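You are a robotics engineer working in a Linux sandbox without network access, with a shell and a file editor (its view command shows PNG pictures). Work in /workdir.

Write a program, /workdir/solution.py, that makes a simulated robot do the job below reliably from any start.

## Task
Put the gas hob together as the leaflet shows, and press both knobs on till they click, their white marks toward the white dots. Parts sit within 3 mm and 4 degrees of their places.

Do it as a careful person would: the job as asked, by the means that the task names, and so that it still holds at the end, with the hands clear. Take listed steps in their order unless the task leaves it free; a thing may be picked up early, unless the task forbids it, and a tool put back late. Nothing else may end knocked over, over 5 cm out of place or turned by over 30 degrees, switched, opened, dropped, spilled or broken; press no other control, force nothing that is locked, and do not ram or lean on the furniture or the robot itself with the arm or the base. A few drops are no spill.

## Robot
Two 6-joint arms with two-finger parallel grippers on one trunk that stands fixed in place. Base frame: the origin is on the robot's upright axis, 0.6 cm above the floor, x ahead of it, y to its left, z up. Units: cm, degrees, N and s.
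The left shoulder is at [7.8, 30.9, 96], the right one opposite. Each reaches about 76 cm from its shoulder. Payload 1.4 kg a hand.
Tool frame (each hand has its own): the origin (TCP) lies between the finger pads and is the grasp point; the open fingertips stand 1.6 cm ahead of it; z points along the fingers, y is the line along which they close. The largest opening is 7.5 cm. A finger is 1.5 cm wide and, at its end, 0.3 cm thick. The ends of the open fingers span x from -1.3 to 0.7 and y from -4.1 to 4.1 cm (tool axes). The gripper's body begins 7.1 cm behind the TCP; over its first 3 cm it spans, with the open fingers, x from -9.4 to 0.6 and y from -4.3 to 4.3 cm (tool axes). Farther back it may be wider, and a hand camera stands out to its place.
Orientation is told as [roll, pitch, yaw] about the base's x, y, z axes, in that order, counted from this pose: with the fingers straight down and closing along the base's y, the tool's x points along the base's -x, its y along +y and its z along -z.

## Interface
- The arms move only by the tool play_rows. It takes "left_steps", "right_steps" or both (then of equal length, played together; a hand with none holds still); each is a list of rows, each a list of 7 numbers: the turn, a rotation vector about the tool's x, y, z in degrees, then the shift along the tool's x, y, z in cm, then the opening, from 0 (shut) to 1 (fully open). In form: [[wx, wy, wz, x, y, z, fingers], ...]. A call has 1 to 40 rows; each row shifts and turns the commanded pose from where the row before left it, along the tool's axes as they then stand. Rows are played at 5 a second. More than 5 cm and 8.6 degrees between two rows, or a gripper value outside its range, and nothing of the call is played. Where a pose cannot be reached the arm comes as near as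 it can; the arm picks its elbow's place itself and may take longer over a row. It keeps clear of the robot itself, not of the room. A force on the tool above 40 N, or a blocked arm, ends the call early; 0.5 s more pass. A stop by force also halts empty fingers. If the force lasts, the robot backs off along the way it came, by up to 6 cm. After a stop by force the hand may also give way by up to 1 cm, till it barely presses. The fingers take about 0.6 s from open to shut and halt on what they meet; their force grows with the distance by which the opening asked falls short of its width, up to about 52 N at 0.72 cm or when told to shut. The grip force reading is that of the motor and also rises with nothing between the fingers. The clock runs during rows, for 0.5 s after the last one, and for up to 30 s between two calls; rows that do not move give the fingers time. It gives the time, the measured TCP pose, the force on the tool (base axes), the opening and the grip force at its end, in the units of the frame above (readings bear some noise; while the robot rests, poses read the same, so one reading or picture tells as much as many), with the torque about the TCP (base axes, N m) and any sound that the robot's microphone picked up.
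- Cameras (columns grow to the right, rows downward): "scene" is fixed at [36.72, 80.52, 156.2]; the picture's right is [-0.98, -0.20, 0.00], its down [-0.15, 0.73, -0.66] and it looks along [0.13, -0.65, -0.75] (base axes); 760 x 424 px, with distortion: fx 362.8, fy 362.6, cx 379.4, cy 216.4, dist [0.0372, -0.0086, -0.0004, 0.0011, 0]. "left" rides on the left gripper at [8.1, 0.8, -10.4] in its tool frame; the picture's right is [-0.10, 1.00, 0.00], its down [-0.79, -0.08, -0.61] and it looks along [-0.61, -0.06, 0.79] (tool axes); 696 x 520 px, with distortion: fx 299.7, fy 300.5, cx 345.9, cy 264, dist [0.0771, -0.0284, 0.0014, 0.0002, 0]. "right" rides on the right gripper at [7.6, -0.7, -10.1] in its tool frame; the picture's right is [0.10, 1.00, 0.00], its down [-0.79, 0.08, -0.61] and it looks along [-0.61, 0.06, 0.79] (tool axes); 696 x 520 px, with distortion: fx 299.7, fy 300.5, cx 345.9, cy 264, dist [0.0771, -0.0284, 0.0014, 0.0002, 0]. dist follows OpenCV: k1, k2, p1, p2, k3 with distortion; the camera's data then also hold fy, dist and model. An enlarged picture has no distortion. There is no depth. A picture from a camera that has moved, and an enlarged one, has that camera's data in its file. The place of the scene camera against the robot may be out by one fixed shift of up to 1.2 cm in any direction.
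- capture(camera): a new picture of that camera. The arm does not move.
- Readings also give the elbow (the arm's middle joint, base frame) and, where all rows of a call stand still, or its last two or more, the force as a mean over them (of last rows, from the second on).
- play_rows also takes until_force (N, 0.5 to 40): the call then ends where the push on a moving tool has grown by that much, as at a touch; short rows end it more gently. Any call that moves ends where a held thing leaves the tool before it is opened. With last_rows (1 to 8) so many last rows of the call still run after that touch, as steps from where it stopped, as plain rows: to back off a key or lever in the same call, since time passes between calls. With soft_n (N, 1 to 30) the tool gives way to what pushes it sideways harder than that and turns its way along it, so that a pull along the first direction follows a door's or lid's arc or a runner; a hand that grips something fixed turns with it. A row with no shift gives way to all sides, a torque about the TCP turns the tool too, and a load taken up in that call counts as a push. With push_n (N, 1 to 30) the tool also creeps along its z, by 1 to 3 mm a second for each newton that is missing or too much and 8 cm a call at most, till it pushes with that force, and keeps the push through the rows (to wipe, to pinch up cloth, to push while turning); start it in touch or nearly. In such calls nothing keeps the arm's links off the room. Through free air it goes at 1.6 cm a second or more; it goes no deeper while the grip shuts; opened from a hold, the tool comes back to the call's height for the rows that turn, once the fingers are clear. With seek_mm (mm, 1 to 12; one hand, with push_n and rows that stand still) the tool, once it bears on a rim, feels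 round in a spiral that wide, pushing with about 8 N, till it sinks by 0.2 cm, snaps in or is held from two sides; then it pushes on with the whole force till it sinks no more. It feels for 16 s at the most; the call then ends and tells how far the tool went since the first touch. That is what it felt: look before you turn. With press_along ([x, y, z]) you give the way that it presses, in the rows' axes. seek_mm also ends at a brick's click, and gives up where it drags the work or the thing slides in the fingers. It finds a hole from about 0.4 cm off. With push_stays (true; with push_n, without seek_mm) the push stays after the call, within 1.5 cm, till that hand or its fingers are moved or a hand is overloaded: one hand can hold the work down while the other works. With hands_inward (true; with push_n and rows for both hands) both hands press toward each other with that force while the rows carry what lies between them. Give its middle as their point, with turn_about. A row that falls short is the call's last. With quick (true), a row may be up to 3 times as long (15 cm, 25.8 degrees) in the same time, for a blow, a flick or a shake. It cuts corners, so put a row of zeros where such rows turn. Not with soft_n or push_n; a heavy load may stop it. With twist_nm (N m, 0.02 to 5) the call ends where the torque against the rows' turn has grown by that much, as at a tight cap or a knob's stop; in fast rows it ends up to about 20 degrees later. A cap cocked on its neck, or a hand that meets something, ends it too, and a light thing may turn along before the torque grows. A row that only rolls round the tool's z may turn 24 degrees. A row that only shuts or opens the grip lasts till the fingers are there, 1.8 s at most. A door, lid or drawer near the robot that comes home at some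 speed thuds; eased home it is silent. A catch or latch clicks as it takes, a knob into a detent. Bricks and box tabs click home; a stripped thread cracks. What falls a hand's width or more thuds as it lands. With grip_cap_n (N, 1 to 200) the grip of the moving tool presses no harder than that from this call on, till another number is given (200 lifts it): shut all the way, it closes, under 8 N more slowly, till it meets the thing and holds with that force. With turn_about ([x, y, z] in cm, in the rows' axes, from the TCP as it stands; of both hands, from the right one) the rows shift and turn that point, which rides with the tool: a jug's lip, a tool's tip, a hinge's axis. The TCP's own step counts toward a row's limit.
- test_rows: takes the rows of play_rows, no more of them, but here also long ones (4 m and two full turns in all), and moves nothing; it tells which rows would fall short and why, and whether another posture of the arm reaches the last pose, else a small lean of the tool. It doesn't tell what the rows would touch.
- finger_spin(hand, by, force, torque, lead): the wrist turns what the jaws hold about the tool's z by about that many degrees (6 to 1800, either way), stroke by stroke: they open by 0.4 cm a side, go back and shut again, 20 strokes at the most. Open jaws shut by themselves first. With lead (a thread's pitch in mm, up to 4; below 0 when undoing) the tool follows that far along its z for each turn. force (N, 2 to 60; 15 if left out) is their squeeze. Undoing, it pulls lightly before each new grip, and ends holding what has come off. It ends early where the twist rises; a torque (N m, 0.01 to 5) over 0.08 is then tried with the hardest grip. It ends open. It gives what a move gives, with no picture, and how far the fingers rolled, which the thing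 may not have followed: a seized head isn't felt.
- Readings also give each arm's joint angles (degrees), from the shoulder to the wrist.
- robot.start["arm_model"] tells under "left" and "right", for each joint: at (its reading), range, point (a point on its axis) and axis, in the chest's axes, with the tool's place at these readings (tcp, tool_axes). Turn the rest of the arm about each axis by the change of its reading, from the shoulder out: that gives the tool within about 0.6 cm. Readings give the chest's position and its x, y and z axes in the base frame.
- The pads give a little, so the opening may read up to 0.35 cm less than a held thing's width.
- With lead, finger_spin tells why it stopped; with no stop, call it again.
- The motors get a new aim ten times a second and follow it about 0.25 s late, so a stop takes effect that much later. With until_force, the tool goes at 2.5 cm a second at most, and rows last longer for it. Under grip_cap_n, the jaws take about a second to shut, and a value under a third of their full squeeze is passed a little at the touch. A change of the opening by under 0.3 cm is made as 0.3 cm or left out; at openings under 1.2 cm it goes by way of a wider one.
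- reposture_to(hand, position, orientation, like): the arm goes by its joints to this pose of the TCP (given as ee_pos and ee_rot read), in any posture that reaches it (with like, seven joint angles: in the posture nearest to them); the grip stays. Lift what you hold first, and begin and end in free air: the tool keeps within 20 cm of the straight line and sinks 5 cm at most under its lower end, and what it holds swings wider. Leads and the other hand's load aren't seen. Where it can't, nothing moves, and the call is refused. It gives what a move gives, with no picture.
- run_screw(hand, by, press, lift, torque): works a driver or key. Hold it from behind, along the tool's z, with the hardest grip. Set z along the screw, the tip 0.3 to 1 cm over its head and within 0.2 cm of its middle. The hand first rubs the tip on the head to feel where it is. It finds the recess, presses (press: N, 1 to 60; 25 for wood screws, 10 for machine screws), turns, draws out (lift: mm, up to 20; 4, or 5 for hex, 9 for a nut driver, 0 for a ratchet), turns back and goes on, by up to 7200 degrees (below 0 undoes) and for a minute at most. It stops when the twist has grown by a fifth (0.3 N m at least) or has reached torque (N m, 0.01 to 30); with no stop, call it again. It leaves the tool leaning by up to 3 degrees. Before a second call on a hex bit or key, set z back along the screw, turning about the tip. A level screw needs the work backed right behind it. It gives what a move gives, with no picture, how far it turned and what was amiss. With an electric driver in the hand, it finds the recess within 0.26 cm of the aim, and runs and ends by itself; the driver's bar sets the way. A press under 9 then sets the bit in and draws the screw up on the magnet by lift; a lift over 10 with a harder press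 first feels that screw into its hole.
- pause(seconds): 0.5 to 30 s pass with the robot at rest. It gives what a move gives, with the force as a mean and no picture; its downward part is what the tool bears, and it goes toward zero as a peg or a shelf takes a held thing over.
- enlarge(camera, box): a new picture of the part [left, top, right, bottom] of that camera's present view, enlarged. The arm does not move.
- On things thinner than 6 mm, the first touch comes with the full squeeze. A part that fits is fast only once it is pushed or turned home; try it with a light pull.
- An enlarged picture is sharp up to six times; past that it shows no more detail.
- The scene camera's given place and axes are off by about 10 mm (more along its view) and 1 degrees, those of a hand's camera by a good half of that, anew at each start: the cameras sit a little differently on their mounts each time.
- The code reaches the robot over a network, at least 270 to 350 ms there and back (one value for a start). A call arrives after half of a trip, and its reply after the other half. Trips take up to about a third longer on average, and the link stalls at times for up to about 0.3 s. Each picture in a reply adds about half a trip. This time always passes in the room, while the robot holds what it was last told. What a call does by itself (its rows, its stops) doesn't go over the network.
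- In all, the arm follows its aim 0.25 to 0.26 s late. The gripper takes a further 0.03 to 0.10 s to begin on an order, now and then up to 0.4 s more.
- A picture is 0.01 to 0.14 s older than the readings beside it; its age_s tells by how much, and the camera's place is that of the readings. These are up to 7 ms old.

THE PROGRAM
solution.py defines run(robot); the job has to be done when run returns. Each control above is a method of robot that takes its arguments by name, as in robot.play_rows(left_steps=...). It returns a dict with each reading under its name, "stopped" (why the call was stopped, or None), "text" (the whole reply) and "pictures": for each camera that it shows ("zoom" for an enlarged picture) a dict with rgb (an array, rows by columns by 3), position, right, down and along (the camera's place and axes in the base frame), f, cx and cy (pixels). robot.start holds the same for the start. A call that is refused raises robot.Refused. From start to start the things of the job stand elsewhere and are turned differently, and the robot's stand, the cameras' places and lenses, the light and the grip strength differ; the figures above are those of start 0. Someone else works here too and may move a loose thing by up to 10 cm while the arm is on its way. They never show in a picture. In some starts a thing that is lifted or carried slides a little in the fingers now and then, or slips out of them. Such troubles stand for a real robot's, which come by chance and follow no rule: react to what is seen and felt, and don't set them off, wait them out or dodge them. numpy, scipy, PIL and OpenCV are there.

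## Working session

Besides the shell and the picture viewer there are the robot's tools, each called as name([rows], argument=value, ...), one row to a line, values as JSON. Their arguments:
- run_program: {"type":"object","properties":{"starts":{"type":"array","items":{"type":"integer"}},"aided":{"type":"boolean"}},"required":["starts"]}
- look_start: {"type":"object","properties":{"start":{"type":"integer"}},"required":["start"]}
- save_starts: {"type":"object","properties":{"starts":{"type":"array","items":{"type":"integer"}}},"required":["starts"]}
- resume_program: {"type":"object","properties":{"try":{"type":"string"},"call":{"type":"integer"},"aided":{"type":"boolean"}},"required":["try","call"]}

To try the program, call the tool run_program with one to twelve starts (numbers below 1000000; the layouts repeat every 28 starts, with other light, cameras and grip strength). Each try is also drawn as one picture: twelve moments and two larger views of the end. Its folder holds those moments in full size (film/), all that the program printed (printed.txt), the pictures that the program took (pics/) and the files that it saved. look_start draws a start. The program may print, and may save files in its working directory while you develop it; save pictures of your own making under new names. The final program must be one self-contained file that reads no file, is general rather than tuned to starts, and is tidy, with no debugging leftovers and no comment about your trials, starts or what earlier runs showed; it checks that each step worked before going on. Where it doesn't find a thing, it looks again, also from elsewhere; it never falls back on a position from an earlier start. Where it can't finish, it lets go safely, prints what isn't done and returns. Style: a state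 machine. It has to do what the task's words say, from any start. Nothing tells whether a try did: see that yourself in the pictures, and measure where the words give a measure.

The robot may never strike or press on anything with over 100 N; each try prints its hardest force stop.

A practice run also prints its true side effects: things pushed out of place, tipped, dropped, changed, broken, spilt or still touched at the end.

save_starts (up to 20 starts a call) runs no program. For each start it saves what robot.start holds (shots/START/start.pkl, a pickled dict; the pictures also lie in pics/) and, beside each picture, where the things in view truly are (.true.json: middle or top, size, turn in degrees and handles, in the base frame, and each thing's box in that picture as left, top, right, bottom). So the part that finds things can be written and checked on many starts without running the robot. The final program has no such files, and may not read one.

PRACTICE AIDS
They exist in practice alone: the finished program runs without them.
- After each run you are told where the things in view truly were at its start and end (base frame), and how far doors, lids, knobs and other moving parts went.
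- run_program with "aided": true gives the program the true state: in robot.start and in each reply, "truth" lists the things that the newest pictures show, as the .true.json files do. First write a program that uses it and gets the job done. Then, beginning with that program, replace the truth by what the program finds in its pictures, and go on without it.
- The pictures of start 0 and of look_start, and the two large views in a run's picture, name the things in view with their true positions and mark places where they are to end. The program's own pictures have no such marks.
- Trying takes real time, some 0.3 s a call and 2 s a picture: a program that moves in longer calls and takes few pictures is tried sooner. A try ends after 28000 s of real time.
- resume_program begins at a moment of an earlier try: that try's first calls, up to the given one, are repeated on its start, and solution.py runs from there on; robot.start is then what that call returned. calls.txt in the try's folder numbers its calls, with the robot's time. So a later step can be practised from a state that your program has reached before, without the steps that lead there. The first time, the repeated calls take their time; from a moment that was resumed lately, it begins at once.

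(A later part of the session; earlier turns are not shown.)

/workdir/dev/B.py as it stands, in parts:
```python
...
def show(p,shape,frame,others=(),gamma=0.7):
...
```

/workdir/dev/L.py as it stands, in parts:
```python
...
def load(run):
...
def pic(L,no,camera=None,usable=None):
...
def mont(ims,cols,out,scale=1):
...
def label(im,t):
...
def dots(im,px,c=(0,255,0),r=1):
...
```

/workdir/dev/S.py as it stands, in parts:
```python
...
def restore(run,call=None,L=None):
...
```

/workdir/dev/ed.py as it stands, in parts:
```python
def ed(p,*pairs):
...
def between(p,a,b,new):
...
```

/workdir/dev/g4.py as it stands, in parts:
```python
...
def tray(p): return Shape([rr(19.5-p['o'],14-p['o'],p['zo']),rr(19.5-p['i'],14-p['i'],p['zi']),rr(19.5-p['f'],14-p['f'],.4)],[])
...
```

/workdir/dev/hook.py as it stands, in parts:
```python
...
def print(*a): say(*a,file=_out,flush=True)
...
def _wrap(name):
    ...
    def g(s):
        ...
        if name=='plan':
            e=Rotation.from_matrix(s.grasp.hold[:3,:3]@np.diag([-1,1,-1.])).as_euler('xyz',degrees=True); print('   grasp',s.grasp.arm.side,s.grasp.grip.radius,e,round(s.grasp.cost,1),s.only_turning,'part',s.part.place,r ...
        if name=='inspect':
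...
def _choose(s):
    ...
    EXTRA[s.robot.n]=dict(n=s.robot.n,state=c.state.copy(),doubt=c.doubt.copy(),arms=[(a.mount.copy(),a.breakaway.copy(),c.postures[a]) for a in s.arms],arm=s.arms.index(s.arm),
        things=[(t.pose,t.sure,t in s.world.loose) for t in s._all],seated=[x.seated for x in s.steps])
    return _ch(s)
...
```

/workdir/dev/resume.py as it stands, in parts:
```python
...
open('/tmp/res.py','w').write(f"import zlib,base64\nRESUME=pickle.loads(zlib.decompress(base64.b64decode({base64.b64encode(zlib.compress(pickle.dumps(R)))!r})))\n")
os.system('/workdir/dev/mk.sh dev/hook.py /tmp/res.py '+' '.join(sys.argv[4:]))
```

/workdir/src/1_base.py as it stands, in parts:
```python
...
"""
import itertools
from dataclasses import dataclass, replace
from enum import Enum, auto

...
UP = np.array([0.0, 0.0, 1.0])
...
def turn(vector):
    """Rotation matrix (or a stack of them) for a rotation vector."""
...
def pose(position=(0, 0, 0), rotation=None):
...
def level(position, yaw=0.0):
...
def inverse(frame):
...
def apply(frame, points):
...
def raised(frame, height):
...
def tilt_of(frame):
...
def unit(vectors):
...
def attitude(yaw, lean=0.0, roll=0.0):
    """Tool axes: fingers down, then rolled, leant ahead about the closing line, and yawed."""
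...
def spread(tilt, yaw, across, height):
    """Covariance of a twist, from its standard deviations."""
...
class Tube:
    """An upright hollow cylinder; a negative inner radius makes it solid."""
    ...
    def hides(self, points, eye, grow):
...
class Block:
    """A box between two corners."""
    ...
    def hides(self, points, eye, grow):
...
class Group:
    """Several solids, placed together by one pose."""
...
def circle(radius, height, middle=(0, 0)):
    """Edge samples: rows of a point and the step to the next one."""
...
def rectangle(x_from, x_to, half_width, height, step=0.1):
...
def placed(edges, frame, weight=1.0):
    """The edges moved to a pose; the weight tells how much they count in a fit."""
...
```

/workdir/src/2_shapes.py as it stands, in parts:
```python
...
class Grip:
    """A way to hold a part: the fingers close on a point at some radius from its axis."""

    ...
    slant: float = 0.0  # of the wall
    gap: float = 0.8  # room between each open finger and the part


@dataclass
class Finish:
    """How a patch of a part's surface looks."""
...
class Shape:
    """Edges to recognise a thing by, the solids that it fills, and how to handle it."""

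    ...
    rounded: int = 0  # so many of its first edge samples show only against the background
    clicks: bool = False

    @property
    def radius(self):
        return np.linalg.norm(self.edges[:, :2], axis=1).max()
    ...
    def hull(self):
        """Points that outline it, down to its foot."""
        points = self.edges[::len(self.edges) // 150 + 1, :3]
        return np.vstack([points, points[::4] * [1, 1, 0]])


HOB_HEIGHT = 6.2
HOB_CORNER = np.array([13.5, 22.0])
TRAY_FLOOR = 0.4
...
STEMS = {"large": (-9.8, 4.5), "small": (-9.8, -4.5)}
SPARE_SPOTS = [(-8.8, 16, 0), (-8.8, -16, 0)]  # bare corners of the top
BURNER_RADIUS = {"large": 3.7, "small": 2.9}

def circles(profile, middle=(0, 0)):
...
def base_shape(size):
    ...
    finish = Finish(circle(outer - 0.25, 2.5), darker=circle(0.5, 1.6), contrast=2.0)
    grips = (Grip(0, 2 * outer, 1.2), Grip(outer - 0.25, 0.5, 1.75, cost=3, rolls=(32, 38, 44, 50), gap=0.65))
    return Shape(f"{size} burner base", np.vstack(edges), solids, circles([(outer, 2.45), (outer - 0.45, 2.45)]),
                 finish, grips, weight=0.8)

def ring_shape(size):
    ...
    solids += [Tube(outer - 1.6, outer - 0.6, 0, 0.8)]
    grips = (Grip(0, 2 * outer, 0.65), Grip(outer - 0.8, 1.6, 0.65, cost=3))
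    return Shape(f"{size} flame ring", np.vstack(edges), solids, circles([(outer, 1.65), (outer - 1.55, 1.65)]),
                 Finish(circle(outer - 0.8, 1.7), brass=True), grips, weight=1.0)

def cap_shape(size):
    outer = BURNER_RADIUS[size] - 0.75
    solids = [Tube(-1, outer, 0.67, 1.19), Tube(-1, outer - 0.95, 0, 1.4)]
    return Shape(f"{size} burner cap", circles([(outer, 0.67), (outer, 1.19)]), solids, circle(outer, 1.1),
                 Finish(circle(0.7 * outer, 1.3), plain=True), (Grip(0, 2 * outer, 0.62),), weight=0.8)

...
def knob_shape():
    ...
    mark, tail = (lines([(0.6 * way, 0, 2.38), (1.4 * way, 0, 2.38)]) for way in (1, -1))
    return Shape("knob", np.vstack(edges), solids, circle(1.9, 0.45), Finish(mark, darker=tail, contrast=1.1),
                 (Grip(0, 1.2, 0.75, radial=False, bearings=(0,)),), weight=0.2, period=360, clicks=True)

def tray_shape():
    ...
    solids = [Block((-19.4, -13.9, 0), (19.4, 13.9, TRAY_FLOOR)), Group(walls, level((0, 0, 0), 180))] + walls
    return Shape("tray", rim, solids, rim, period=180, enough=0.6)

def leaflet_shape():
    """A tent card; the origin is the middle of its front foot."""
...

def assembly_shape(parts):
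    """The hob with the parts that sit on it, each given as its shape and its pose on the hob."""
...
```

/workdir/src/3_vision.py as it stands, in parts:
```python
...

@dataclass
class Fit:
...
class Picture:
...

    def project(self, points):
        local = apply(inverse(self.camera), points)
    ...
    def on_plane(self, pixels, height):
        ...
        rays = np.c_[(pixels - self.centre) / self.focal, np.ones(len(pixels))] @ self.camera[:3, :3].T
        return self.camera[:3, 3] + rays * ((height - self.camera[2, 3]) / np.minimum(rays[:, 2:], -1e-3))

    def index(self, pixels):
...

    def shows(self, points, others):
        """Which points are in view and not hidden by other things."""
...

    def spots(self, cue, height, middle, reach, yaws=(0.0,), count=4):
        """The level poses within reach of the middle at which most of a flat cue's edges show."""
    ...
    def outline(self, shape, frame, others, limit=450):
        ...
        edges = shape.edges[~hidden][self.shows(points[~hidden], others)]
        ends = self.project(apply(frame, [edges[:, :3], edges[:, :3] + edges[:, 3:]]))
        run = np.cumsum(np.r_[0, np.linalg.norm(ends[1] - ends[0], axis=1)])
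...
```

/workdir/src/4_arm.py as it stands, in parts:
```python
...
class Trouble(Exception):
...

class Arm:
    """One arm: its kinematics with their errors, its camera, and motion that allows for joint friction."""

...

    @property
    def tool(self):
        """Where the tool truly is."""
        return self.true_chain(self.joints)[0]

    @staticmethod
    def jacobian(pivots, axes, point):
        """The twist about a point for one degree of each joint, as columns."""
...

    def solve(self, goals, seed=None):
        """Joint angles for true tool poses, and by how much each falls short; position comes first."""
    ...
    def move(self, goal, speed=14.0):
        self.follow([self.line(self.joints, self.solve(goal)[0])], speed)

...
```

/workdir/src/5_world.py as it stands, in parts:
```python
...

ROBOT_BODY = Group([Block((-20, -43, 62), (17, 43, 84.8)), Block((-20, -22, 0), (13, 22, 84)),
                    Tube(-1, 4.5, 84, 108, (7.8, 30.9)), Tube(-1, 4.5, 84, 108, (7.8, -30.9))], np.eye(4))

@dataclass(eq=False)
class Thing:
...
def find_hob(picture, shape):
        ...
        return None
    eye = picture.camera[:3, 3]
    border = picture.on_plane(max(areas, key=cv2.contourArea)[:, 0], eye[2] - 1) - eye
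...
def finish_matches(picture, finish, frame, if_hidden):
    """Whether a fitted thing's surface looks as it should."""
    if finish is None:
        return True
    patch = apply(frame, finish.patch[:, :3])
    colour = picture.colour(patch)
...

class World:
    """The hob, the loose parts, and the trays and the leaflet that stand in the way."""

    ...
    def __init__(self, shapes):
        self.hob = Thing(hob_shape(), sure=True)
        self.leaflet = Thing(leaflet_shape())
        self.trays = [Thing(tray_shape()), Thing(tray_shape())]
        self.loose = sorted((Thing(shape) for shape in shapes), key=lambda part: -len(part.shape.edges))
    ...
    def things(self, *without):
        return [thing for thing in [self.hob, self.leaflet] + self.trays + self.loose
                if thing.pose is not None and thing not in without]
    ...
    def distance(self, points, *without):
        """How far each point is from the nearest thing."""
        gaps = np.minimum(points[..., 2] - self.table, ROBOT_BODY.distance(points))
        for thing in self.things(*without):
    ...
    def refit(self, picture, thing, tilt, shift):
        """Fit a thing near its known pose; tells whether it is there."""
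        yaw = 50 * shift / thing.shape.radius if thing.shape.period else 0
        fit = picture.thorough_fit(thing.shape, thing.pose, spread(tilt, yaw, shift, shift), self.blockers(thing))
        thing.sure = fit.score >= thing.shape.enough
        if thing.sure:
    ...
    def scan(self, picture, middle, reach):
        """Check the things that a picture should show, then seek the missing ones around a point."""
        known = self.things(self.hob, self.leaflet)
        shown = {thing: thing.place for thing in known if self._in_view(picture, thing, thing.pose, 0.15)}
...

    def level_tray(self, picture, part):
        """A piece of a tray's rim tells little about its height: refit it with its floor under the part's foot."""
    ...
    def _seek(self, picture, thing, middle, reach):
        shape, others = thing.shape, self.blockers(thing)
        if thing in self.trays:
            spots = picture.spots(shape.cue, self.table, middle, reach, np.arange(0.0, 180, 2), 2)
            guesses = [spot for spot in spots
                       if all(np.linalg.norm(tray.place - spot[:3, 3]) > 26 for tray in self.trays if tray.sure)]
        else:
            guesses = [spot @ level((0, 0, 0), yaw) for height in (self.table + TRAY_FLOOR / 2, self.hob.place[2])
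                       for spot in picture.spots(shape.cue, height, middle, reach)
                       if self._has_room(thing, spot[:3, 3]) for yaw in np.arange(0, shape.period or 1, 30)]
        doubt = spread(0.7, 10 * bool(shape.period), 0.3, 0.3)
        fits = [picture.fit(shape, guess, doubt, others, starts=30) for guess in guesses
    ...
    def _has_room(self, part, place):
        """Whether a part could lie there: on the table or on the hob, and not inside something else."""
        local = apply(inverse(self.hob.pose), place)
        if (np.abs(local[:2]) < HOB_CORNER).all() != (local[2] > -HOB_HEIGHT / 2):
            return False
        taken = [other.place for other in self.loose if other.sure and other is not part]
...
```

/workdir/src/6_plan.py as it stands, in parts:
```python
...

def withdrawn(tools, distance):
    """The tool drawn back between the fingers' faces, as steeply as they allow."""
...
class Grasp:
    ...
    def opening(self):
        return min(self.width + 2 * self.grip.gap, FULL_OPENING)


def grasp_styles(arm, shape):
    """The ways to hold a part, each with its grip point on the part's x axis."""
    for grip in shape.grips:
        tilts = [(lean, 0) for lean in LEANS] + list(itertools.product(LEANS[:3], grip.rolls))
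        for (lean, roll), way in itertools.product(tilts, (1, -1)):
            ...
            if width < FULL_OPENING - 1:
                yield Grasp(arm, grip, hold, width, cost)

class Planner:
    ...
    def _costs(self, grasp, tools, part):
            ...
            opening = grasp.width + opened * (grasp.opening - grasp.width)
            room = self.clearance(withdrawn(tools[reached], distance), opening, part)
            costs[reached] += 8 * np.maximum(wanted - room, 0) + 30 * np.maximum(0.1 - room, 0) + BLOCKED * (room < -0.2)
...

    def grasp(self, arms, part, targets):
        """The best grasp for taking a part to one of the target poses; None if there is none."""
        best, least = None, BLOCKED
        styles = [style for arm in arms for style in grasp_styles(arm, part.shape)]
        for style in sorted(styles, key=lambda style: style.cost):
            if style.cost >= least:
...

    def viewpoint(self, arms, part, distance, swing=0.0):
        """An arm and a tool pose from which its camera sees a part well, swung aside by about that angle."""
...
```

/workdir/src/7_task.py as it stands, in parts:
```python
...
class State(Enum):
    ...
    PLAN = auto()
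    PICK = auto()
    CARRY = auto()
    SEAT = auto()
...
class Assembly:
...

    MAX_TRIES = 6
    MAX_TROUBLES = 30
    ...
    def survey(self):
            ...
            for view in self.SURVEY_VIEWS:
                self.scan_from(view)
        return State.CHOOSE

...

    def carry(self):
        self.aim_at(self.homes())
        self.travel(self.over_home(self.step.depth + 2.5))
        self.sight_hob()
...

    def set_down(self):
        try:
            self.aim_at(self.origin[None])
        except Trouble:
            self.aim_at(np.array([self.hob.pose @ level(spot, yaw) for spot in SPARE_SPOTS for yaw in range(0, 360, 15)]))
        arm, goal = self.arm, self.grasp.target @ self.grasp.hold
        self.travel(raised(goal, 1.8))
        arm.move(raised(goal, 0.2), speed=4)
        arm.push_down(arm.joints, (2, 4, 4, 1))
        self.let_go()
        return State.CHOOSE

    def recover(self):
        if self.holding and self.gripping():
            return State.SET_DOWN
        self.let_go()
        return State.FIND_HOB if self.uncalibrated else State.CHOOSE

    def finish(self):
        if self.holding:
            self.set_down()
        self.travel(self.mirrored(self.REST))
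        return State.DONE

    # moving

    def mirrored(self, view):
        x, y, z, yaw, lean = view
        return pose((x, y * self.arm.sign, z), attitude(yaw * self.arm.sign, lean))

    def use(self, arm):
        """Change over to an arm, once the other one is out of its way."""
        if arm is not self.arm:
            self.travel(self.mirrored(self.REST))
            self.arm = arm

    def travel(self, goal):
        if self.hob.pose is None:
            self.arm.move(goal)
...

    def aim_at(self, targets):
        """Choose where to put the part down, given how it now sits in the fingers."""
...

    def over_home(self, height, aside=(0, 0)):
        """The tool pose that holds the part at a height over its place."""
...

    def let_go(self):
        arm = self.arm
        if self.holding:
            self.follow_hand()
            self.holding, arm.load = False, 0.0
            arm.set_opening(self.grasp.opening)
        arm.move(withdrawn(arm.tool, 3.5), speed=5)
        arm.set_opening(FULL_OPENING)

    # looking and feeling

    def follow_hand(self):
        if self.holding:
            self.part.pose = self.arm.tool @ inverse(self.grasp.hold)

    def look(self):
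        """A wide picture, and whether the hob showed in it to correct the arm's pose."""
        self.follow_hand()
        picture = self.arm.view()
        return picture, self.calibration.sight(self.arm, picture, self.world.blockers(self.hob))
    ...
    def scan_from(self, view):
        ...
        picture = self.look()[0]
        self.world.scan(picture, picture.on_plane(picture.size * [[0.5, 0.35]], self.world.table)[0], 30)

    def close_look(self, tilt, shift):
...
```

```bash
cd /workdir && cp -r src /tmp/src_023 && cp -r src dev/src_023 && python3 - <<'E'
exec(open('dev/ed.py').read())
# ---- shapes
ed('src/2_shapes.py',
'''    gap: float = 0.8  # room between each open finger and the part
''','''    gap: float = 0.8  # room between each open finger and the part
    beneath: bool = False  # whether all this is meant for the part turned upside down about its foot
''',
'''    clicks: bool = False

''','''    clicks: bool = False
    underside: np.ndarray = field(default_factory=lambda: np.zeros((0, 6)))  # edges that show from below

''',
'''        """Points that outline it, down to its foot."""
        points = self.edges[::len(self.edges) // 150 + 1, :3]
        return np.vstack([points, points[::4] * [1, 1, 0]])
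''','''        """Points that outline it."""
        edges = np.vstack([self.edges, self.underside])
        return edges[::len(edges) // 180 + 1, :3]

    def seen_from(self, eye):
        """The edges that it does not hide itself from a point in its own frame."""
        edges = np.vstack([self.edges, self.underside]) if eye[2] < 0 else self.edges
        body, rounded = Group(self.solids, np.eye(4)), edges[:self.rounded, :3]
        hidden = body.hides(edges[:, :3], eye, -0.04)
        hidden[:self.rounded] |= body.hides(rounded, 2 * rounded - eye, -0.11)
        return edges[~hidden]
''',
'''SPARE_SPOTS = [(-8.8, 16, 0), (-8.8, -16, 0)]  # bare corners of the top
''','''BARE_SPOTS = [(-8.8, 16, 0), (-8.8, -16, 0), (-5, 0, 0)]  # where the top has room for a small part
''',
'''    grips = (Grip(0, 2 * outer, 1.2), Grip(outer - 0.25, 0.5, 1.75, cost=3, rolls=(32, 38, 44, 50), gap=0.65))
''','''    grips = (Grip(0, 2 * outer, 1.2), Grip(outer - 0.25, 0.5, 1.75, cost=3, rolls=(32, 38, 44, 50), gap=0.65),
             Grip(0, 2.8, -1.1, beneath=True))
''',
'''                 finish, grips, weight=0.8)''','''                 finish, grips, weight=0.8, underside=circles([(1.4, 0), (1.1, 0), (1.4, 1.3)]))''',
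'''    grips = (Grip(0, 2 * outer, 0.65), Grip(outer - 0.8, 1.6, 0.65, cost=3))
''','''    grips = (Grip(0, 2 * outer, 0.65), Grip(outer - 0.8, 1.6, 0.65, cost=3))
    grips += tuple(replace(grip, lowest=-1.4, beneath=True) for grip in grips)
''',
'''brass=True), grips, weight=1.0)''','''brass=True), grips, weight=1.0,
                 underside=circles([(outer - 0.6, 0), (outer - 0.6, 0.59)]))''',
'''    return Shape(f"{size} burner cap", circles([(outer, 0.67), (outer, 1.19)]), solids, circle(outer, 1.1),
                 Finish(circle(0.7 * outer, 1.3), plain=True), (Grip(0, 2 * outer, 0.62),), weight=0.8)''',
'''    grips = (Grip(0, 2 * outer, 0.62), Grip(0, 2 * spigot, -0.55, beneath=True))
    return Shape(f"{size} burner cap", circles([(outer, 0.67), (outer, 1.19)]), solids, circle(outer, 1.1),
                 Finish(circle(0.7 * outer, 1.3), plain=True), grips, weight=0.8,
                 underside=circles([(spigot, 0), (spigot, 0.66)]))''',
'''    solids = [Tube(-1, outer, 0.67, 1.19), Tube(-1, outer - 0.95, 0, 1.4)]''','''    spigot = outer - 0.95
    solids = [Tube(-1, outer, 0.67, 1.19), Tube(-1, spigot, 0, 1.4)]''',
'''    return Shape("knob", np.vstack(edges), solids, circle(1.9, 0.45), Finish(mark, darker=tail, contrast=1.1),
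                 (Grip(0, 1.2, 0.75, radial=False, bearings=(0,)),), weight=0.2, period=360, clicks=True)''',
'''    grips = (Grip(0, 1.2, 0.75, radial=False, bearings=(0,)), Grip(0, 3.8, -0.7, beneath=True))
    return Shape("knob", np.vstack(edges), solids, circle(1.9, 0.45), Finish(mark, darker=tail, contrast=1.1),
                 grips, weight=0.2, period=360, clicks=True)''',
'period=180, enough=0.6)','period=180, enough=0.76)',
'''def assembly_shape(''','''def trunk_shape():
    """The robot's own trunk and shoulders."""
    solids = [Block((-20, -43, 62), (17, 43, 84.8)), Block((-20, -22, 0), (13, 22, 84))]
    return Shape("trunk", rectangle(-20, 17, 43, 84.8), solids + [Tube(-1, 4.5, 84, 108, (7.8, y)) for y in (30.9, -30.9)])


def assembly_shape(''')
ed('src/1_base.py','import dataclass, replace','import dataclass, field, replace')
# ---- vision
between('src/3_vision.py','    def spots(self','        ends = self.project(','''    def spots(self, cues, middle, reach, cell, count):
        """The points on the middle's level, within reach of it, at which most edges of some flat cue show.

        Each comes with the indices of the cues, the best one first.
        """
        bins, inner = 8, 2 * int(reach / cell)
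        rim = int(max(np.abs(cue[:, :2]).max() for cue in cues) / cell) + 2
        corner = middle[:2] - (inner / 2 + rim) * cell
        points = self.on_plane(self.edges, middle[2])
        ways = self.on_plane(self.edges + self.normals[:, ::-1] * [-1, 1], middle[2]) - points
        cells = np.rint((points[:, :2] - corner) / cell).astype(int)
        inside = ((cells >= 0) & (cells < inner + 2 * rim)).all(1)
        heading = np.floor(np.arctan2(ways[inside, 1], ways[inside, 0]) * bins / np.pi).astype(int)
        maps = np.zeros((bins,) + (inner + 2 * rim,) * 2, np.float32)
        for neighbour in (0, 1):
            np.maximum.at(maps, ((heading + neighbour) % bins, *cells[inside].T), self.weights[inside])
        maps = [np.maximum(layer, 0.8 * cv2.dilate(layer, np.ones((3, 3)))) for layer in maps]
        votes = np.zeros((len(cues), inner, inner), np.float32)
        for layer, cue in zip(votes, cues):
            samples = cue[::len(cue) // 90 + 1]
            for x, y, _, dx, dy, _ in samples:
                row, column = rim + round(x / cell), rim + round(y / cell)
                layer += maps[round(np.arctan2(dy, dx) * bins / np.pi) % bins][row:row + inner, column:column + inner]
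            layer /= len(samples)
        best = cv2.GaussianBlur(votes.max(0), (0, 0), 0.7)
        peaks = np.argwhere((best == cv2.dilate(best, np.ones((11, 11)))) & (best > 0))
        peaks = peaks[np.argsort(-best[tuple(peaks.T)])[:count]]
        return [(np.r_[corner + (peak + rim) * cell, middle[2]], np.argsort(-votes[:, peak[0], peak[1]]))
                for peak in peaks]

    def outline(self, shape, frame, others, limit=450):
        """The shape's visible edge samples, evenly spaced in the picture."""
        edges = shape.seen_from(apply(inverse(frame), self.eye))
        edges = edges[self.shows(apply(frame, edges[:, :3]), others)]
''')
ed('src/3_vision.py','''    def project(self, points):''','''    @property
    def eye(self):
        return self.camera[:3, 3]

    def project(self, points):''')
for f in ('src/3_vision.py','src/5_world.py'):
    s=open(f).read().replace('picture.camera[:3, 3]','picture.eye').replace('self.camera[:3, 3]','self.eye').replace('''    def eye(self):
        return self.eye''','''    def eye(self):
        return self.camera[:3, 3]''').replace('self.camera[2, 3]','self.eye[2]'); open(f,'w').write(s)
# ---- arm
ed('src/4_arm.py','''class Arm:
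''','''def hand_shape(opening):
    """A hand as something that stands in the other one's way."""
    solids = [Block(piece.min(0), piece.max(0)) for piece in gripper_pieces(opening)]
    solids += [Block((-9, -4.5, -28), (0, 4.5, -9)), Block((0, -3, -13.5), (10.8, 3, -8))]
    return Shape("hand", circle(25, 0), solids)


class Arm:
''','self.solve(goal)[0])], speed)','self.solve(goal, self.joints)[0])], speed)')
# ---- world
between('src/5_world.py','ROBOT_BODY = ','@dataclass(eq=False)','')
ed('src/5_world.py','''        self.leaflet = Thing(leaflet_shape())
''','''        self.trunk = Thing(trunk_shape(), np.eye(4), sure=True)
        self.giving_hand = Thing(hand_shape(0))
        self.leaflet = Thing(leaflet_shape())
''','[self.hob, self.leaflet] + self.trays','[self.hob, self.trunk, self.giving_hand, self.leaflet] + self.trays',
'gaps = np.minimum(points[..., 2] - self.table, ROBOT_BODY.distance(points))','gaps = points[..., 2] - self.table',
'if thing.shape.period else 0','if thing.shape.period else tilt',
'known = self.things(self.hob, self.leaflet)','known = [thing for thing in self.trays + self.loose if thing.pose is not None]',
'''    if finish is None:
        return True
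''','''    if finish is None or apply(inverse(frame), picture.eye)[2] < 5 and not finish.brass:
        return True
''')
between('src/5_world.py','''        if thing in self.trays:
            spots''','        doubt = spread(0.7, 10','''        if thing in self.trays:
            guesses = [spot for spot in level_guesses(picture, shape, middle, reach, self.table, range(0, 180, 2))
                       if all(np.linalg.norm(tray.place - spot[:3, 3]) > 26 for tray in self.trays if tray.sure)]
        else:
            guesses = [spot @ level((0, 0, 0), yaw) for height in (self.table + TRAY_FLOOR / 2, self.hob.place[2])
                       for spot in level_guesses(picture, shape, middle, reach, height)
                       if self._has_room(thing, spot[:3, 3]) for yaw in np.arange(0, shape.period or 1, 30)]
''')
ed('src/5_world.py','''class World:
''','''def level_guesses(picture, shape, middle, reach, height, yaws=(0,)):
    """The likeliest poses of a shape that stands upright at a height."""
    cues, rise = [placed(shape.cue, level((0, 0, 0), yaw)) for yaw in yaws], shape.cue[:, 2].mean()
    spots = picture.spots(cues, np.r_[middle[:2], height + rise], reach, 0.25 if len(cues) == 1 else 0.5, 4)
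    return [level(spot - rise * UP, yaws[ranking[0]]) for spot, ranking in spots]


def tumbled_fits(picture, shape, middle, reach, others, places, ways):
    """Fits of a shape that may lie any way up: at so many places near the middle, each turned in so many ways."""
    spins = np.arange(4) * shape.period / 4 if shape.period else [0]
    angles = [(heading, tilt, spin) for tilt in (0, 16, 35, 55, 75, 95, 127, 155, 180) for spin in spins
              for heading in range(0, 360, 20) if tilt % 180 or heading < (shape.period / 4 or 1)]
    centre, ray = np.array([0, 0, shape.hull[:, 2].mean()]), unit(middle - picture.eye)
    frames = pose(rotation=Rotation.from_euler("ZXZ", angles, degrees=True).as_matrix()) @ pose(-centre)
    flatten = pose(rotation=np.eye(3) - np.outer(ray / ray[2], UP))
    cues = [placed(shape.seen_from(apply(inverse(frame), picture.eye - middle)), flatten @ frame) for frame in frames]
    fits = []
    for spot, ranking in picture.spots(cues, middle, reach, shape.radius / 12, places):
        depth = np.r_[0, 0, 0, 1.2 * unit(spot - picture.eye)]
        doubt = spread(6, 6, shape.radius / 25, shape.radius / 25) + np.outer(depth, depth)
        for frame in frames[ranking[:ways]]:
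            fit = picture.fit(shape, pose(spot) @ frame, doubt, others, spot, starts=200)
            fits.append(picture.fit(shape, fit.pose, doubt / 4, others, starts=200))
    return fits


class World:
''','''    def level_tray(self''','''    def tumbled(self, picture, part, middles, reach, places, ways):
        """Fits of a part that may have fallen, if it would rest on something there; the best one first."""
        fits = [fit for middle in middles
                for fit in tumbled_fits(picture, part.shape, middle, reach, self.blockers(part), places, ways)]
        fits = [fit for fit in fits if abs(self.distance(apply(fit.pose, part.shape.hull), part).min()) < 1.5
                and finish_matches(picture, part.shape.finish, fit.pose, True)]
        return sorted(fits, key=lambda fit: (0.3 - fit.score) * fit.samples)

    def bare_spots(self, part):
        """Places on the hob and in the trays that have room for a part and for the fingers around it."""
        room = part.shape.radius + 2
        spots = list(apply(self.hob.pose, BARE_SPOTS)) if room < 6 else []
        grid = itertools.product(np.linspace(-1, 1, 5) * (17 - room), np.linspace(-1, 1, 3) * (12 - room), self.trays)
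        spots += [np.r_[apply(tray.pose, (x, y, 0))[:2], self.table + TRAY_FLOOR] for x, y, tray in grid if tray.sure]
        others = [other for other in self.loose if other is not part and other.pose is not None]
        return [spot for spot in spots
                if all(np.linalg.norm((other.place - spot)[:2]) > other.shape.radius + room for other in others)]

    def level_tray(self''')
# ---- plan
between('src/6_plan.py','def withdrawn(','@dataclass','')
ed('src/6_plan.py','''self.grip.gap, FULL_OPENING)
''','''self.grip.gap, FULL_OPENING)

    def withdrawn(self, tools, distance):
        """The tool drawn back between the fingers' faces, as nearly along the part's axis as they allow."""
        axis = self.hold[2, :3] * [1, 0, 1]
        return tools @ pose(-distance * np.sign(axis[2]) * unit(axis))
''','def grasp_styles(arm, shape):','def grasp_styles(arm, grips):','for grip in shape.grips:','for grip in grips:',
'yield Grasp(arm, grip, hold, width, cost)','yield Grasp(arm, grip, pose(rotation=turn((180 * grip.beneath, 0, 0))) @ hold, width, cost)',
'self.clearance(withdrawn(tools','self.clearance(grasp.withdrawn(tools',
'''    @staticmethod
    def crowding(tools):''','''    def crowding(self, tools):''','ROBOT_BODY.distance','self.world.trunk.body.distance',
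'''    def grasp(self, arms, part, targets):
        """The best grasp for taking a part to one of the target poses; None if there is none."""
        best, least = None, BLOCKED
        styles = [style for arm in arms for style in grasp_styles(arm, part.shape)]
''','''    def grasp(self, arms, part, targets, least):
        """The best grasp for taking a part to one of the target poses; None if none costs less than the least."""
        best, turning_over = None, tilt_of(targets[0]) > 30
        grips = [grip for grip in part.shape.grips if grip.beneath == turning_over]
        styles = [style for arm in arms for style in grasp_styles(arm, grips)]
''','''    def viewpoint(self''','''    def stopovers(self, arm, part):
        """Upright poses in which an arm can take a part whichever way it needs."""
        spots = sorted(self.world.bare_spots(part), key=lambda spot: abs(arm.span(spot) - 38))
        yaws = np.arange(-85, 86, 17) if part.shape.period == 360 else np.arange(0, 360, 20)
        return np.array([level(spot, arm.bearing(spot) + yaw) for spot in spots for yaw in yaws
                         if 24 < arm.span(spot) < 60]).reshape(-1, 4, 4)

    def handovers(self):
        """Poses high between the arms in which a part's top faces one of them."""
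        angles = list(itertools.product((-20, 0, 20), (-90, -70, 70, 90), range(0, 360, 20)))
        return pose((44, 0, self.world.hob.place[2] + 22), Rotation.from_euler("ZXZ", angles, degrees=True).as_matrix())

    def viewpoint(self''')
ed('src/4_arm.py','''    def solve(self''','''    def span(self, point):
        return np.linalg.norm(point[:2] - self.pivots[0, :2])

    def solve(self''')
E
grep -n "withdrawn\|only_turning\|origin" src/7_task.py
```

```text
48:        self.step = self.part = self.grasp = self.origin = None
49:        self.holding = self.only_turning = False
136:        self.only_turning = self.grasp is None and part.shape.period == 360
137:        if self.only_turning:
148:        self.travel(withdrawn(part.pose @ grasp.hold, 4.5))
157:            arm.move(withdrawn(part.pose @ grasp.hold, distance + 0.15), speed=4)
158:            arm.nudge(withdrawn(part.pose @ grasp.hold, distance), FINGERTIP, (2, 2, 0.15, 0.08 + distance / 4))
163:        self.origin = level(part.place, yaw_of(grasp.target if self.only_turning else part.pose))
175:        return State.SET_DOWN if self.only_turning else State.CARRY
232:            self.aim_at(self.origin[None])
311:        arm.move(withdrawn(arm.tool, 3.5), speed=5)
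```

```bash
cd /workdir && python3 - <<'E'
exec(open('dev/ed.py').read())
P='src/7_task.py'
ed(P,'''    PICK = auto()
''','''    APPROACH = auto()
    PICK = auto()
    LIFT = auto()
    OFFER = auto()
''','''        self.step = self.part = self.grasp = self.origin = None
        self.holding = self.only_turning = False
''','''        self.step = self.part = self.grasp = None
        self.origin = None  # where the part in hand was taken from
        self.errand = None  # the state that deals with it once it is lifted
        self.offered = None  # the other hand's grasp, while that holds the part out
        self.holding = False
''','MAX_TRIES = 6','MAX_TRIES = 7')
between(P,'''            self.scan_from(view)
            if self.part.sure:''','    def carry(self','''            picture, middle = self.scan_from(view)
            if self.part.sure or self.step.tries > 1 and self.find_tumbled(picture, middle, 30):
                return State.CHOOSE
        print(f"The {self.step.name} was not found.")
        return State.FINISH

    def locate(self):
        part = self.part
        for swing in (0, 40, -40):
            self.face(part, swing)
            picture = self.look()[0]
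            self.world.scan(picture, part.place, 18)
            if self.step.tries == 1 and part.sure and self.close_look(1.5, 0.2) or self.find_tumbled(picture, part.place, 20):
                self.world.level_tray(picture, part)
                return State.PLAN
        return State.SEARCH

    def plan(self):
        """A part goes straight to its place, else to where it is easier to take, else to the other hand."""
        arms, least, self.errand = [self.arm] if self.offered else self.arms, BLOCKED, None
        for errand, targets, detour in ((State.CARRY, self.homes(), 0), (State.SET_DOWN, self.stopovers(), 9),
                                        (State.OFFER, self.planner.handovers(), 100)):
            grasp = self.planner.grasp(arms, self.part, targets, least - detour)
            if grasp:
                self.grasp, self.errand, least = grasp, errand, grasp.cost + detour
        if self.errand is None:
            raise Trouble(f"no way to grasp the {self.step.name}")
        return State.APPROACH

    def approach(self):
        part, grasp, planned = self.part, self.grasp, self.part.place
        self.use(grasp.arm)
        if self.offered:
            self.travel(grasp.withdrawn(part.pose @ grasp.hold, 8))
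            if not self.world.refit(self.arm.view(), part, 2.5, 0.8) or not self.close_look(2, 0.3):
                raise Trouble(f"the {self.step.name} is not seen in the other hand")
            self.arm.move(grasp.withdrawn(part.pose @ grasp.hold, 4.5), speed=4)
            return State.PICK
        self.travel(grasp.withdrawn(part.pose @ grasp.hold, 4.5))
        self.world.scan(self.look()[0], planned, 14)
        if np.linalg.norm(part.place - planned) > 2.5:
            raise Trouble(f"the {self.step.name} has been moved")
        self.origin = part.pose
        return State.PICK

    def pick(self):
        part, grasp, arm = self.part, self.grasp, self.arm
        self.planner.mishaps.append(part.pose @ grasp.hold)  # till it is seen to have worked
        arm.set_opening(grasp.opening)
        for distance, doubt in ((1.8, 0.5), (0.4, 0.2)):
            if not self.close_look(0.7, doubt):
                raise Trouble(f"the {self.step.name} is not before the hand")
            arm.move(grasp.withdrawn(part.pose @ grasp.hold, distance + 0.1), speed=4)
            arm.nudge(grasp.withdrawn(part.pose @ grasp.hold, distance), FINGERTIP, (2, 2, 0.15, 0.1 + distance / 4))
        if not self.close_look(0.5, 0.12):
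            raise Trouble(f"the {self.step.name} is not between the fingers")
        if arm.nudge(part.pose @ grasp.hold, FINGERTIP, (1.5, 2, 0.13, 0.07)) > min(2 + self.step.tries, 5):
            raise Trouble(f"the fingers do not get to the {self.step.name}")
        grasp.hold = inverse(part.pose) @ arm.tool
        self.holding = True
        arm.shut(gently=grasp.width > 0.3)
        if arm.opening > grasp.width + 0.1:
            self.let_go()
            raise Trouble(f"the fingers have caught more than the {self.step.name}")
        self.check_grip()
        return State.LIFT

    def lift(self):
        self.arm.load = self.part.shape.weight
        if self.offered:
            giving = self.end_offer()
            giving.release(7)
            giving.arm.follow(self.planner.route(giving.arm, self.mirrored(self.REST, giving.arm)))
        else:
            self.arm.move(raised(self.arm.tool, 2.0), speed=4)
        self.check_hold(3, 0.2)
        self.planner.mishaps.pop()
        return self.errand

    def offer(self):
        """Hold out a part that was taken by its underside, so that the other hand can take it by its top."""
        if not self.aim_at(self.planner.handovers()):
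            raise Trouble(f"the {self.step.name} cannot be held out")
        self.travel(self.grasp.target @ self.grasp.hold)
        self.check_hold(2, 0.15)
        self.world.giving_hand = Thing(hand_shape(self.arm.opening), self.arm.tool)
        self.offered, self.holding = self.grasp, False
        self.arm = next(arm for arm in self.arms if arm is not self.arm)
        return State.PLAN

''')
ed(P,'''        self.aim_at(self.homes())
''','''        if not self.aim_at(self.homes()):
            return State.SET_DOWN
''')
between(P,'    def set_down(self','    def use(self','''    def set_down(self):
        if not self.aim_at(self.stopovers()):
            self.aim_at(self.origin[None])
        arm, goal = self.arm, self.grasp.target @ self.grasp.hold
        self.travel(raised(goal, 2.5))
        self.look()
        arm.move(raised(goal, 0.2), speed=4)
        arm.push_down(arm.joints, (2, 4, 4, 1))
        self.let_go()
        return State.CHOOSE

    def recover(self):
        if self.offered:
            self.take_back()
        if self.holding and self.gripping():
            return State.SET_DOWN
        lost = self.holding
        self.let_go()
        if lost:
            self.world.let_fall(self.part)
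        return State.FIND_HOB if self.uncalibrated else State.CHOOSE

    def finish(self):
        if self.offered:
            self.take_back()
        if self.holding:
            self.set_down()
        self.travel(self.mirrored(self.REST))
        return State.DONE

    # moving

    def mirrored(self, view, arm=None):
        x, y, z, yaw, lean = view
        sign = (arm or self.arm).sign
        return pose((x, y * sign, z), attitude(yaw * sign, lean))

''')
between(P,'    def aim_at(self','    def over_home(self','''    def stopovers(self):
        return self.planner.stopovers(min(self.arms, key=lambda arm: arm.span(self.home())), self.part)

    def aim_at(self, targets):
        """Choose the best of the targets, given how the part now sits in the fingers; tells whether it will do."""
        if len(targets) == 0:
            return False
        self.grasp = self.planner.put(replace(self.grasp, cost=0), self.part, targets)
        return self.grasp.cost < BLOCKED

''')
between(P,'    def let_go(self','    # looking and','''    def let_go(self):
        self.follow_hand()
        self.holding = False
        if self.grasp and self.grasp.arm is self.arm and self.arm.grip < 1:
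            self.grasp.release(3.5)
        else:
            self.arm.move(raised(self.arm.tool, 3.5), speed=5)

    def end_offer(self):
        giving, self.offered, self.world.giving_hand.pose = self.offered, None, None
        return giving

    def take_back(self):
        """Call off a handover: the part stays in the hand that holds it out."""
        self.let_go()
        self.use(self.offered.arm)
        self.grasp, self.holding = self.end_offer(), True

''')
ed(P,'''        self.world.scan(picture, picture.on_plane(picture.size * [[0.5, 0.35]], self.world.table)[0], 30)
''','''        middle = picture.on_plane(picture.size * [[0.5, 0.35]], self.world.table)[0]
        self.world.scan(picture, middle, 30)
        return picture, middle

    def find_tumbled(self, picture, middle, reach):
        """Seek the present part, lying any way up; what the wide picture suggests is checked in enlarged ones."""
        part, world = self.part, self.world
        middles = [np.r_[middle[:2], height + 2] for height in (world.table, self.hob.place[2])]
        fits = world.tumbled(picture.without(world.blockers(part)), part, middles, reach, places=5, ways=2)
        for guess in [part.pose] * part.sure + [fit.pose for fit in fits[:4] if fit.score > 0.38]:
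            outline = apply(guess, part.shape.hull)
            fits = world.tumbled(self.arm.view(outline), part, [outline.mean(0)], 1.5, places=1, ways=12)
            if fits and fits[0].score > part.shape.enough + 0.05:
                part.pose, part.sure = fits[0].pose, True
                return True
        return False
''')
ed('src/6_plan.py','''* unit(axis))
''','''* unit(axis))

    def release(self, distance):
        """Let go, draw back, and only then open wide."""
        self.arm.load = 0.0
        self.arm.set_opening(self.opening)
        self.arm.move(self.withdrawn(self.arm.tool, distance), speed=5)
        self.arm.set_opening(FULL_OPENING)
''','''        best, turning_over = None''','''        if len(targets) == 0:
            return None
        best, turning_over = None''')
ed('src/3_vision.py','''    def shows(self''','''    def without(self, things):
        """A copy in which the edges that these things explain count for little."""
        explained, rest = np.zeros_like(self.usable), copy(self)
        for thing in things:
            points = apply(thing.pose, self.outline(thing.shape, thing.pose, (), limit=5000)[:, :3])
            explained[self.index(self.project(points))] = 1
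        rest.weights = self.weights * (1 - 0.7 * cv2.dilate(explained, np.ones((5, 5)))[self.index(self.edges)])
        return rest

    def shows(self''')
ed('src/1_base.py','import itertools\n','import itertools\nfrom copy import copy\n')
ed('src/5_world.py','''    def tumbled(self''','''    def over_hob(self, place):
        return (np.abs(apply(inverse(self.hob.pose), place)[:2]) < HOB_CORNER).all()

    def let_fall(self, part):
        """A part that has left the fingers is to be sought below where they were."""
        height = self.hob.place[2] if self.over_hob(part.place) else self.table
        part.pose, part.sure = level((*part.place[:2], height)), False

    def tumbled(self''','''        local = apply(inverse(self.hob.pose), place)
        if (np.abs(local[:2]) < HOB_CORNER).all() != (local[2] > -HOB_HEIGHT / 2):
''','''        if self.over_hob(place) != (place[2] > self.table + HOB_HEIGHT / 2):
''','thing.sure = fit.score >= thing.shape.enough','thing.sure = bool(fit.score >= thing.shape.enough)')
ed('dev/hook.py','s.only_turning','s.errand.name',"seated=[x.seated for x in s.steps])","seated=[x.seated for x in s.steps],names=[t.shape.name for t in s._all])")
E
cat > dev/tu.py <<'E'
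exec(open('/workdir/dev/S.py').read())
import time
def show(p,part,fits,n):
    return [label(dots(cv2.resize(p.rgb,(696,520)),p.project(apply(f.pose,p.outline(part.shape,f.pose,())[:,:3]))*696/p.size[0]),f'{f.score:.2f} n{f.samples} t{tilt_of(f.pose):.0f} z{f.pose[2,3]:.1f}') for f in fits[:n]]
def brief(fits,n=8): return ' | '.join(f'{f.score:.2f} n{f.samples} t{tilt_of(f.pose):.0f} {f.pose[:3,3].round(1)}' for f in fits[:n])
E
python3 - <<'E'
exec(open('/workdir/dev/tu.py').read())
ims=[]
for run,call,wide,zoom in (('023_start120',79,(247,272),()),('023_start133',431,(399,),(422,430))):
    L=load(run); s=restore('',call,L); w=s.world
    for k in wide:
        f=L['log'][k]; p=pic(L,f['no'],f['camera'],f['usable']); t=time.time()
        fits=w.tumbled(p.without(w.blockers(s.part)),s.part,[np.r_[s.part.place[:2],h+2] for h in (w.table,w.hob.place[2])],20,5,2); print(round(time.time()-t),brief(fits)); ims+=show(p,s.part,fits,1)
    for k in zoom:
        f=L['log'][k]; p=pic(L,f['no'],f['camera'],f['usable']); t=time.time()
        fits=w.tumbled(p,s.part,[apply(f['pose'],s.part.shape.hull).mean(0)],1.5,1,12); print(round(time.time()-t),brief(fits,12)); ims+=show(p,s.part,fits,1)
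mont(ims,3,'a',0.7)
E
```

```text
4 0.32 n165 t89 [61.6 -4.4 82.9] | 0.28 n266 t74 [ 58.7 -15.1  83. ] | 0.21 n244 t95 [ 60.5 -15.7  81.7]
5 0.64 n449 t11 [ 64.1 -15.6  76.6] | 0.63 n449 t11 [ 64.1 -15.6  76.6] | 0.81 n117 t88 [73.5 -0.7 83.1] | 0.23 n97 t156 [65.  12.4 83.7]
3 0.47 n51 t104 [ 45.3 -10.9  77.1] | 0.40 n77 t73 [ 45.5 -12.1  76.5] | 0.44 n55 t73 [ 44.4 -13.   76.9] | 0.38 n98 t74 [ 42.3 -12.6  76.6] | 0.38 n97 t77 [ 44.2 -13.1  77.2] | 0.40 n63 t104 [ 42.1 -11.2  76.9] | 0.03 n80 t75 [ 57.4 -35.7  82.9] | 0.04 n130 t90 [ 57.5 -34.5  82.7]
3 0.70 n196 t8 [ 52.9 -20.9  75. ] | 0.70 n196 t8 [ 52.9 -20.9  74.9] | 0.70 n196 t8 [ 52.9 -20.9  74.9] | 0.70 n196 t8 [ 52.9 -20.9  74.9] | 0.70 n196 t8 [ 52.9 -20.9  74.9] | 0.66 n192 t2 [ 53.  -20.9  74.7] | 0.65 n192 t2 [ 53.  -20.9  74.7] | 0.64 n192 t2 [ 52.9 -20.9  74.9] | 0.47 n201 t31 [ 53.4 -21.   74.6]
2 0.65 n194 t0 [ 52.8 -21.1  74.6] | 0.64 n194 t0 [ 52.8 -21.1  74.6] | 0.64 n194 t0 [ 52.8 -21.1  74.6] | 0.64 n194 t0 [ 52.8 -21.1  74.6] | 0.63 n194 t0 [ 52.8 -21.1  74.6] | 0.63 n194 t0 [ 52.8 -21.1  74.6] | 0.63 n194 t0 [ 52.8 -21.1  74.6] | 0.63 n194 t0 [ 52.8 -21.1  74.6] | 0.63 n195 t0 [ 52.8 -21.1  74.6] | 0.63 n195 t0 [ 52.8 -21.1  74.6] | 0.32 n188 t33 [ 52.8 -21.4  74.7] | 0.30 n181 t36 [ 52.9 -21.5  74.6]
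```

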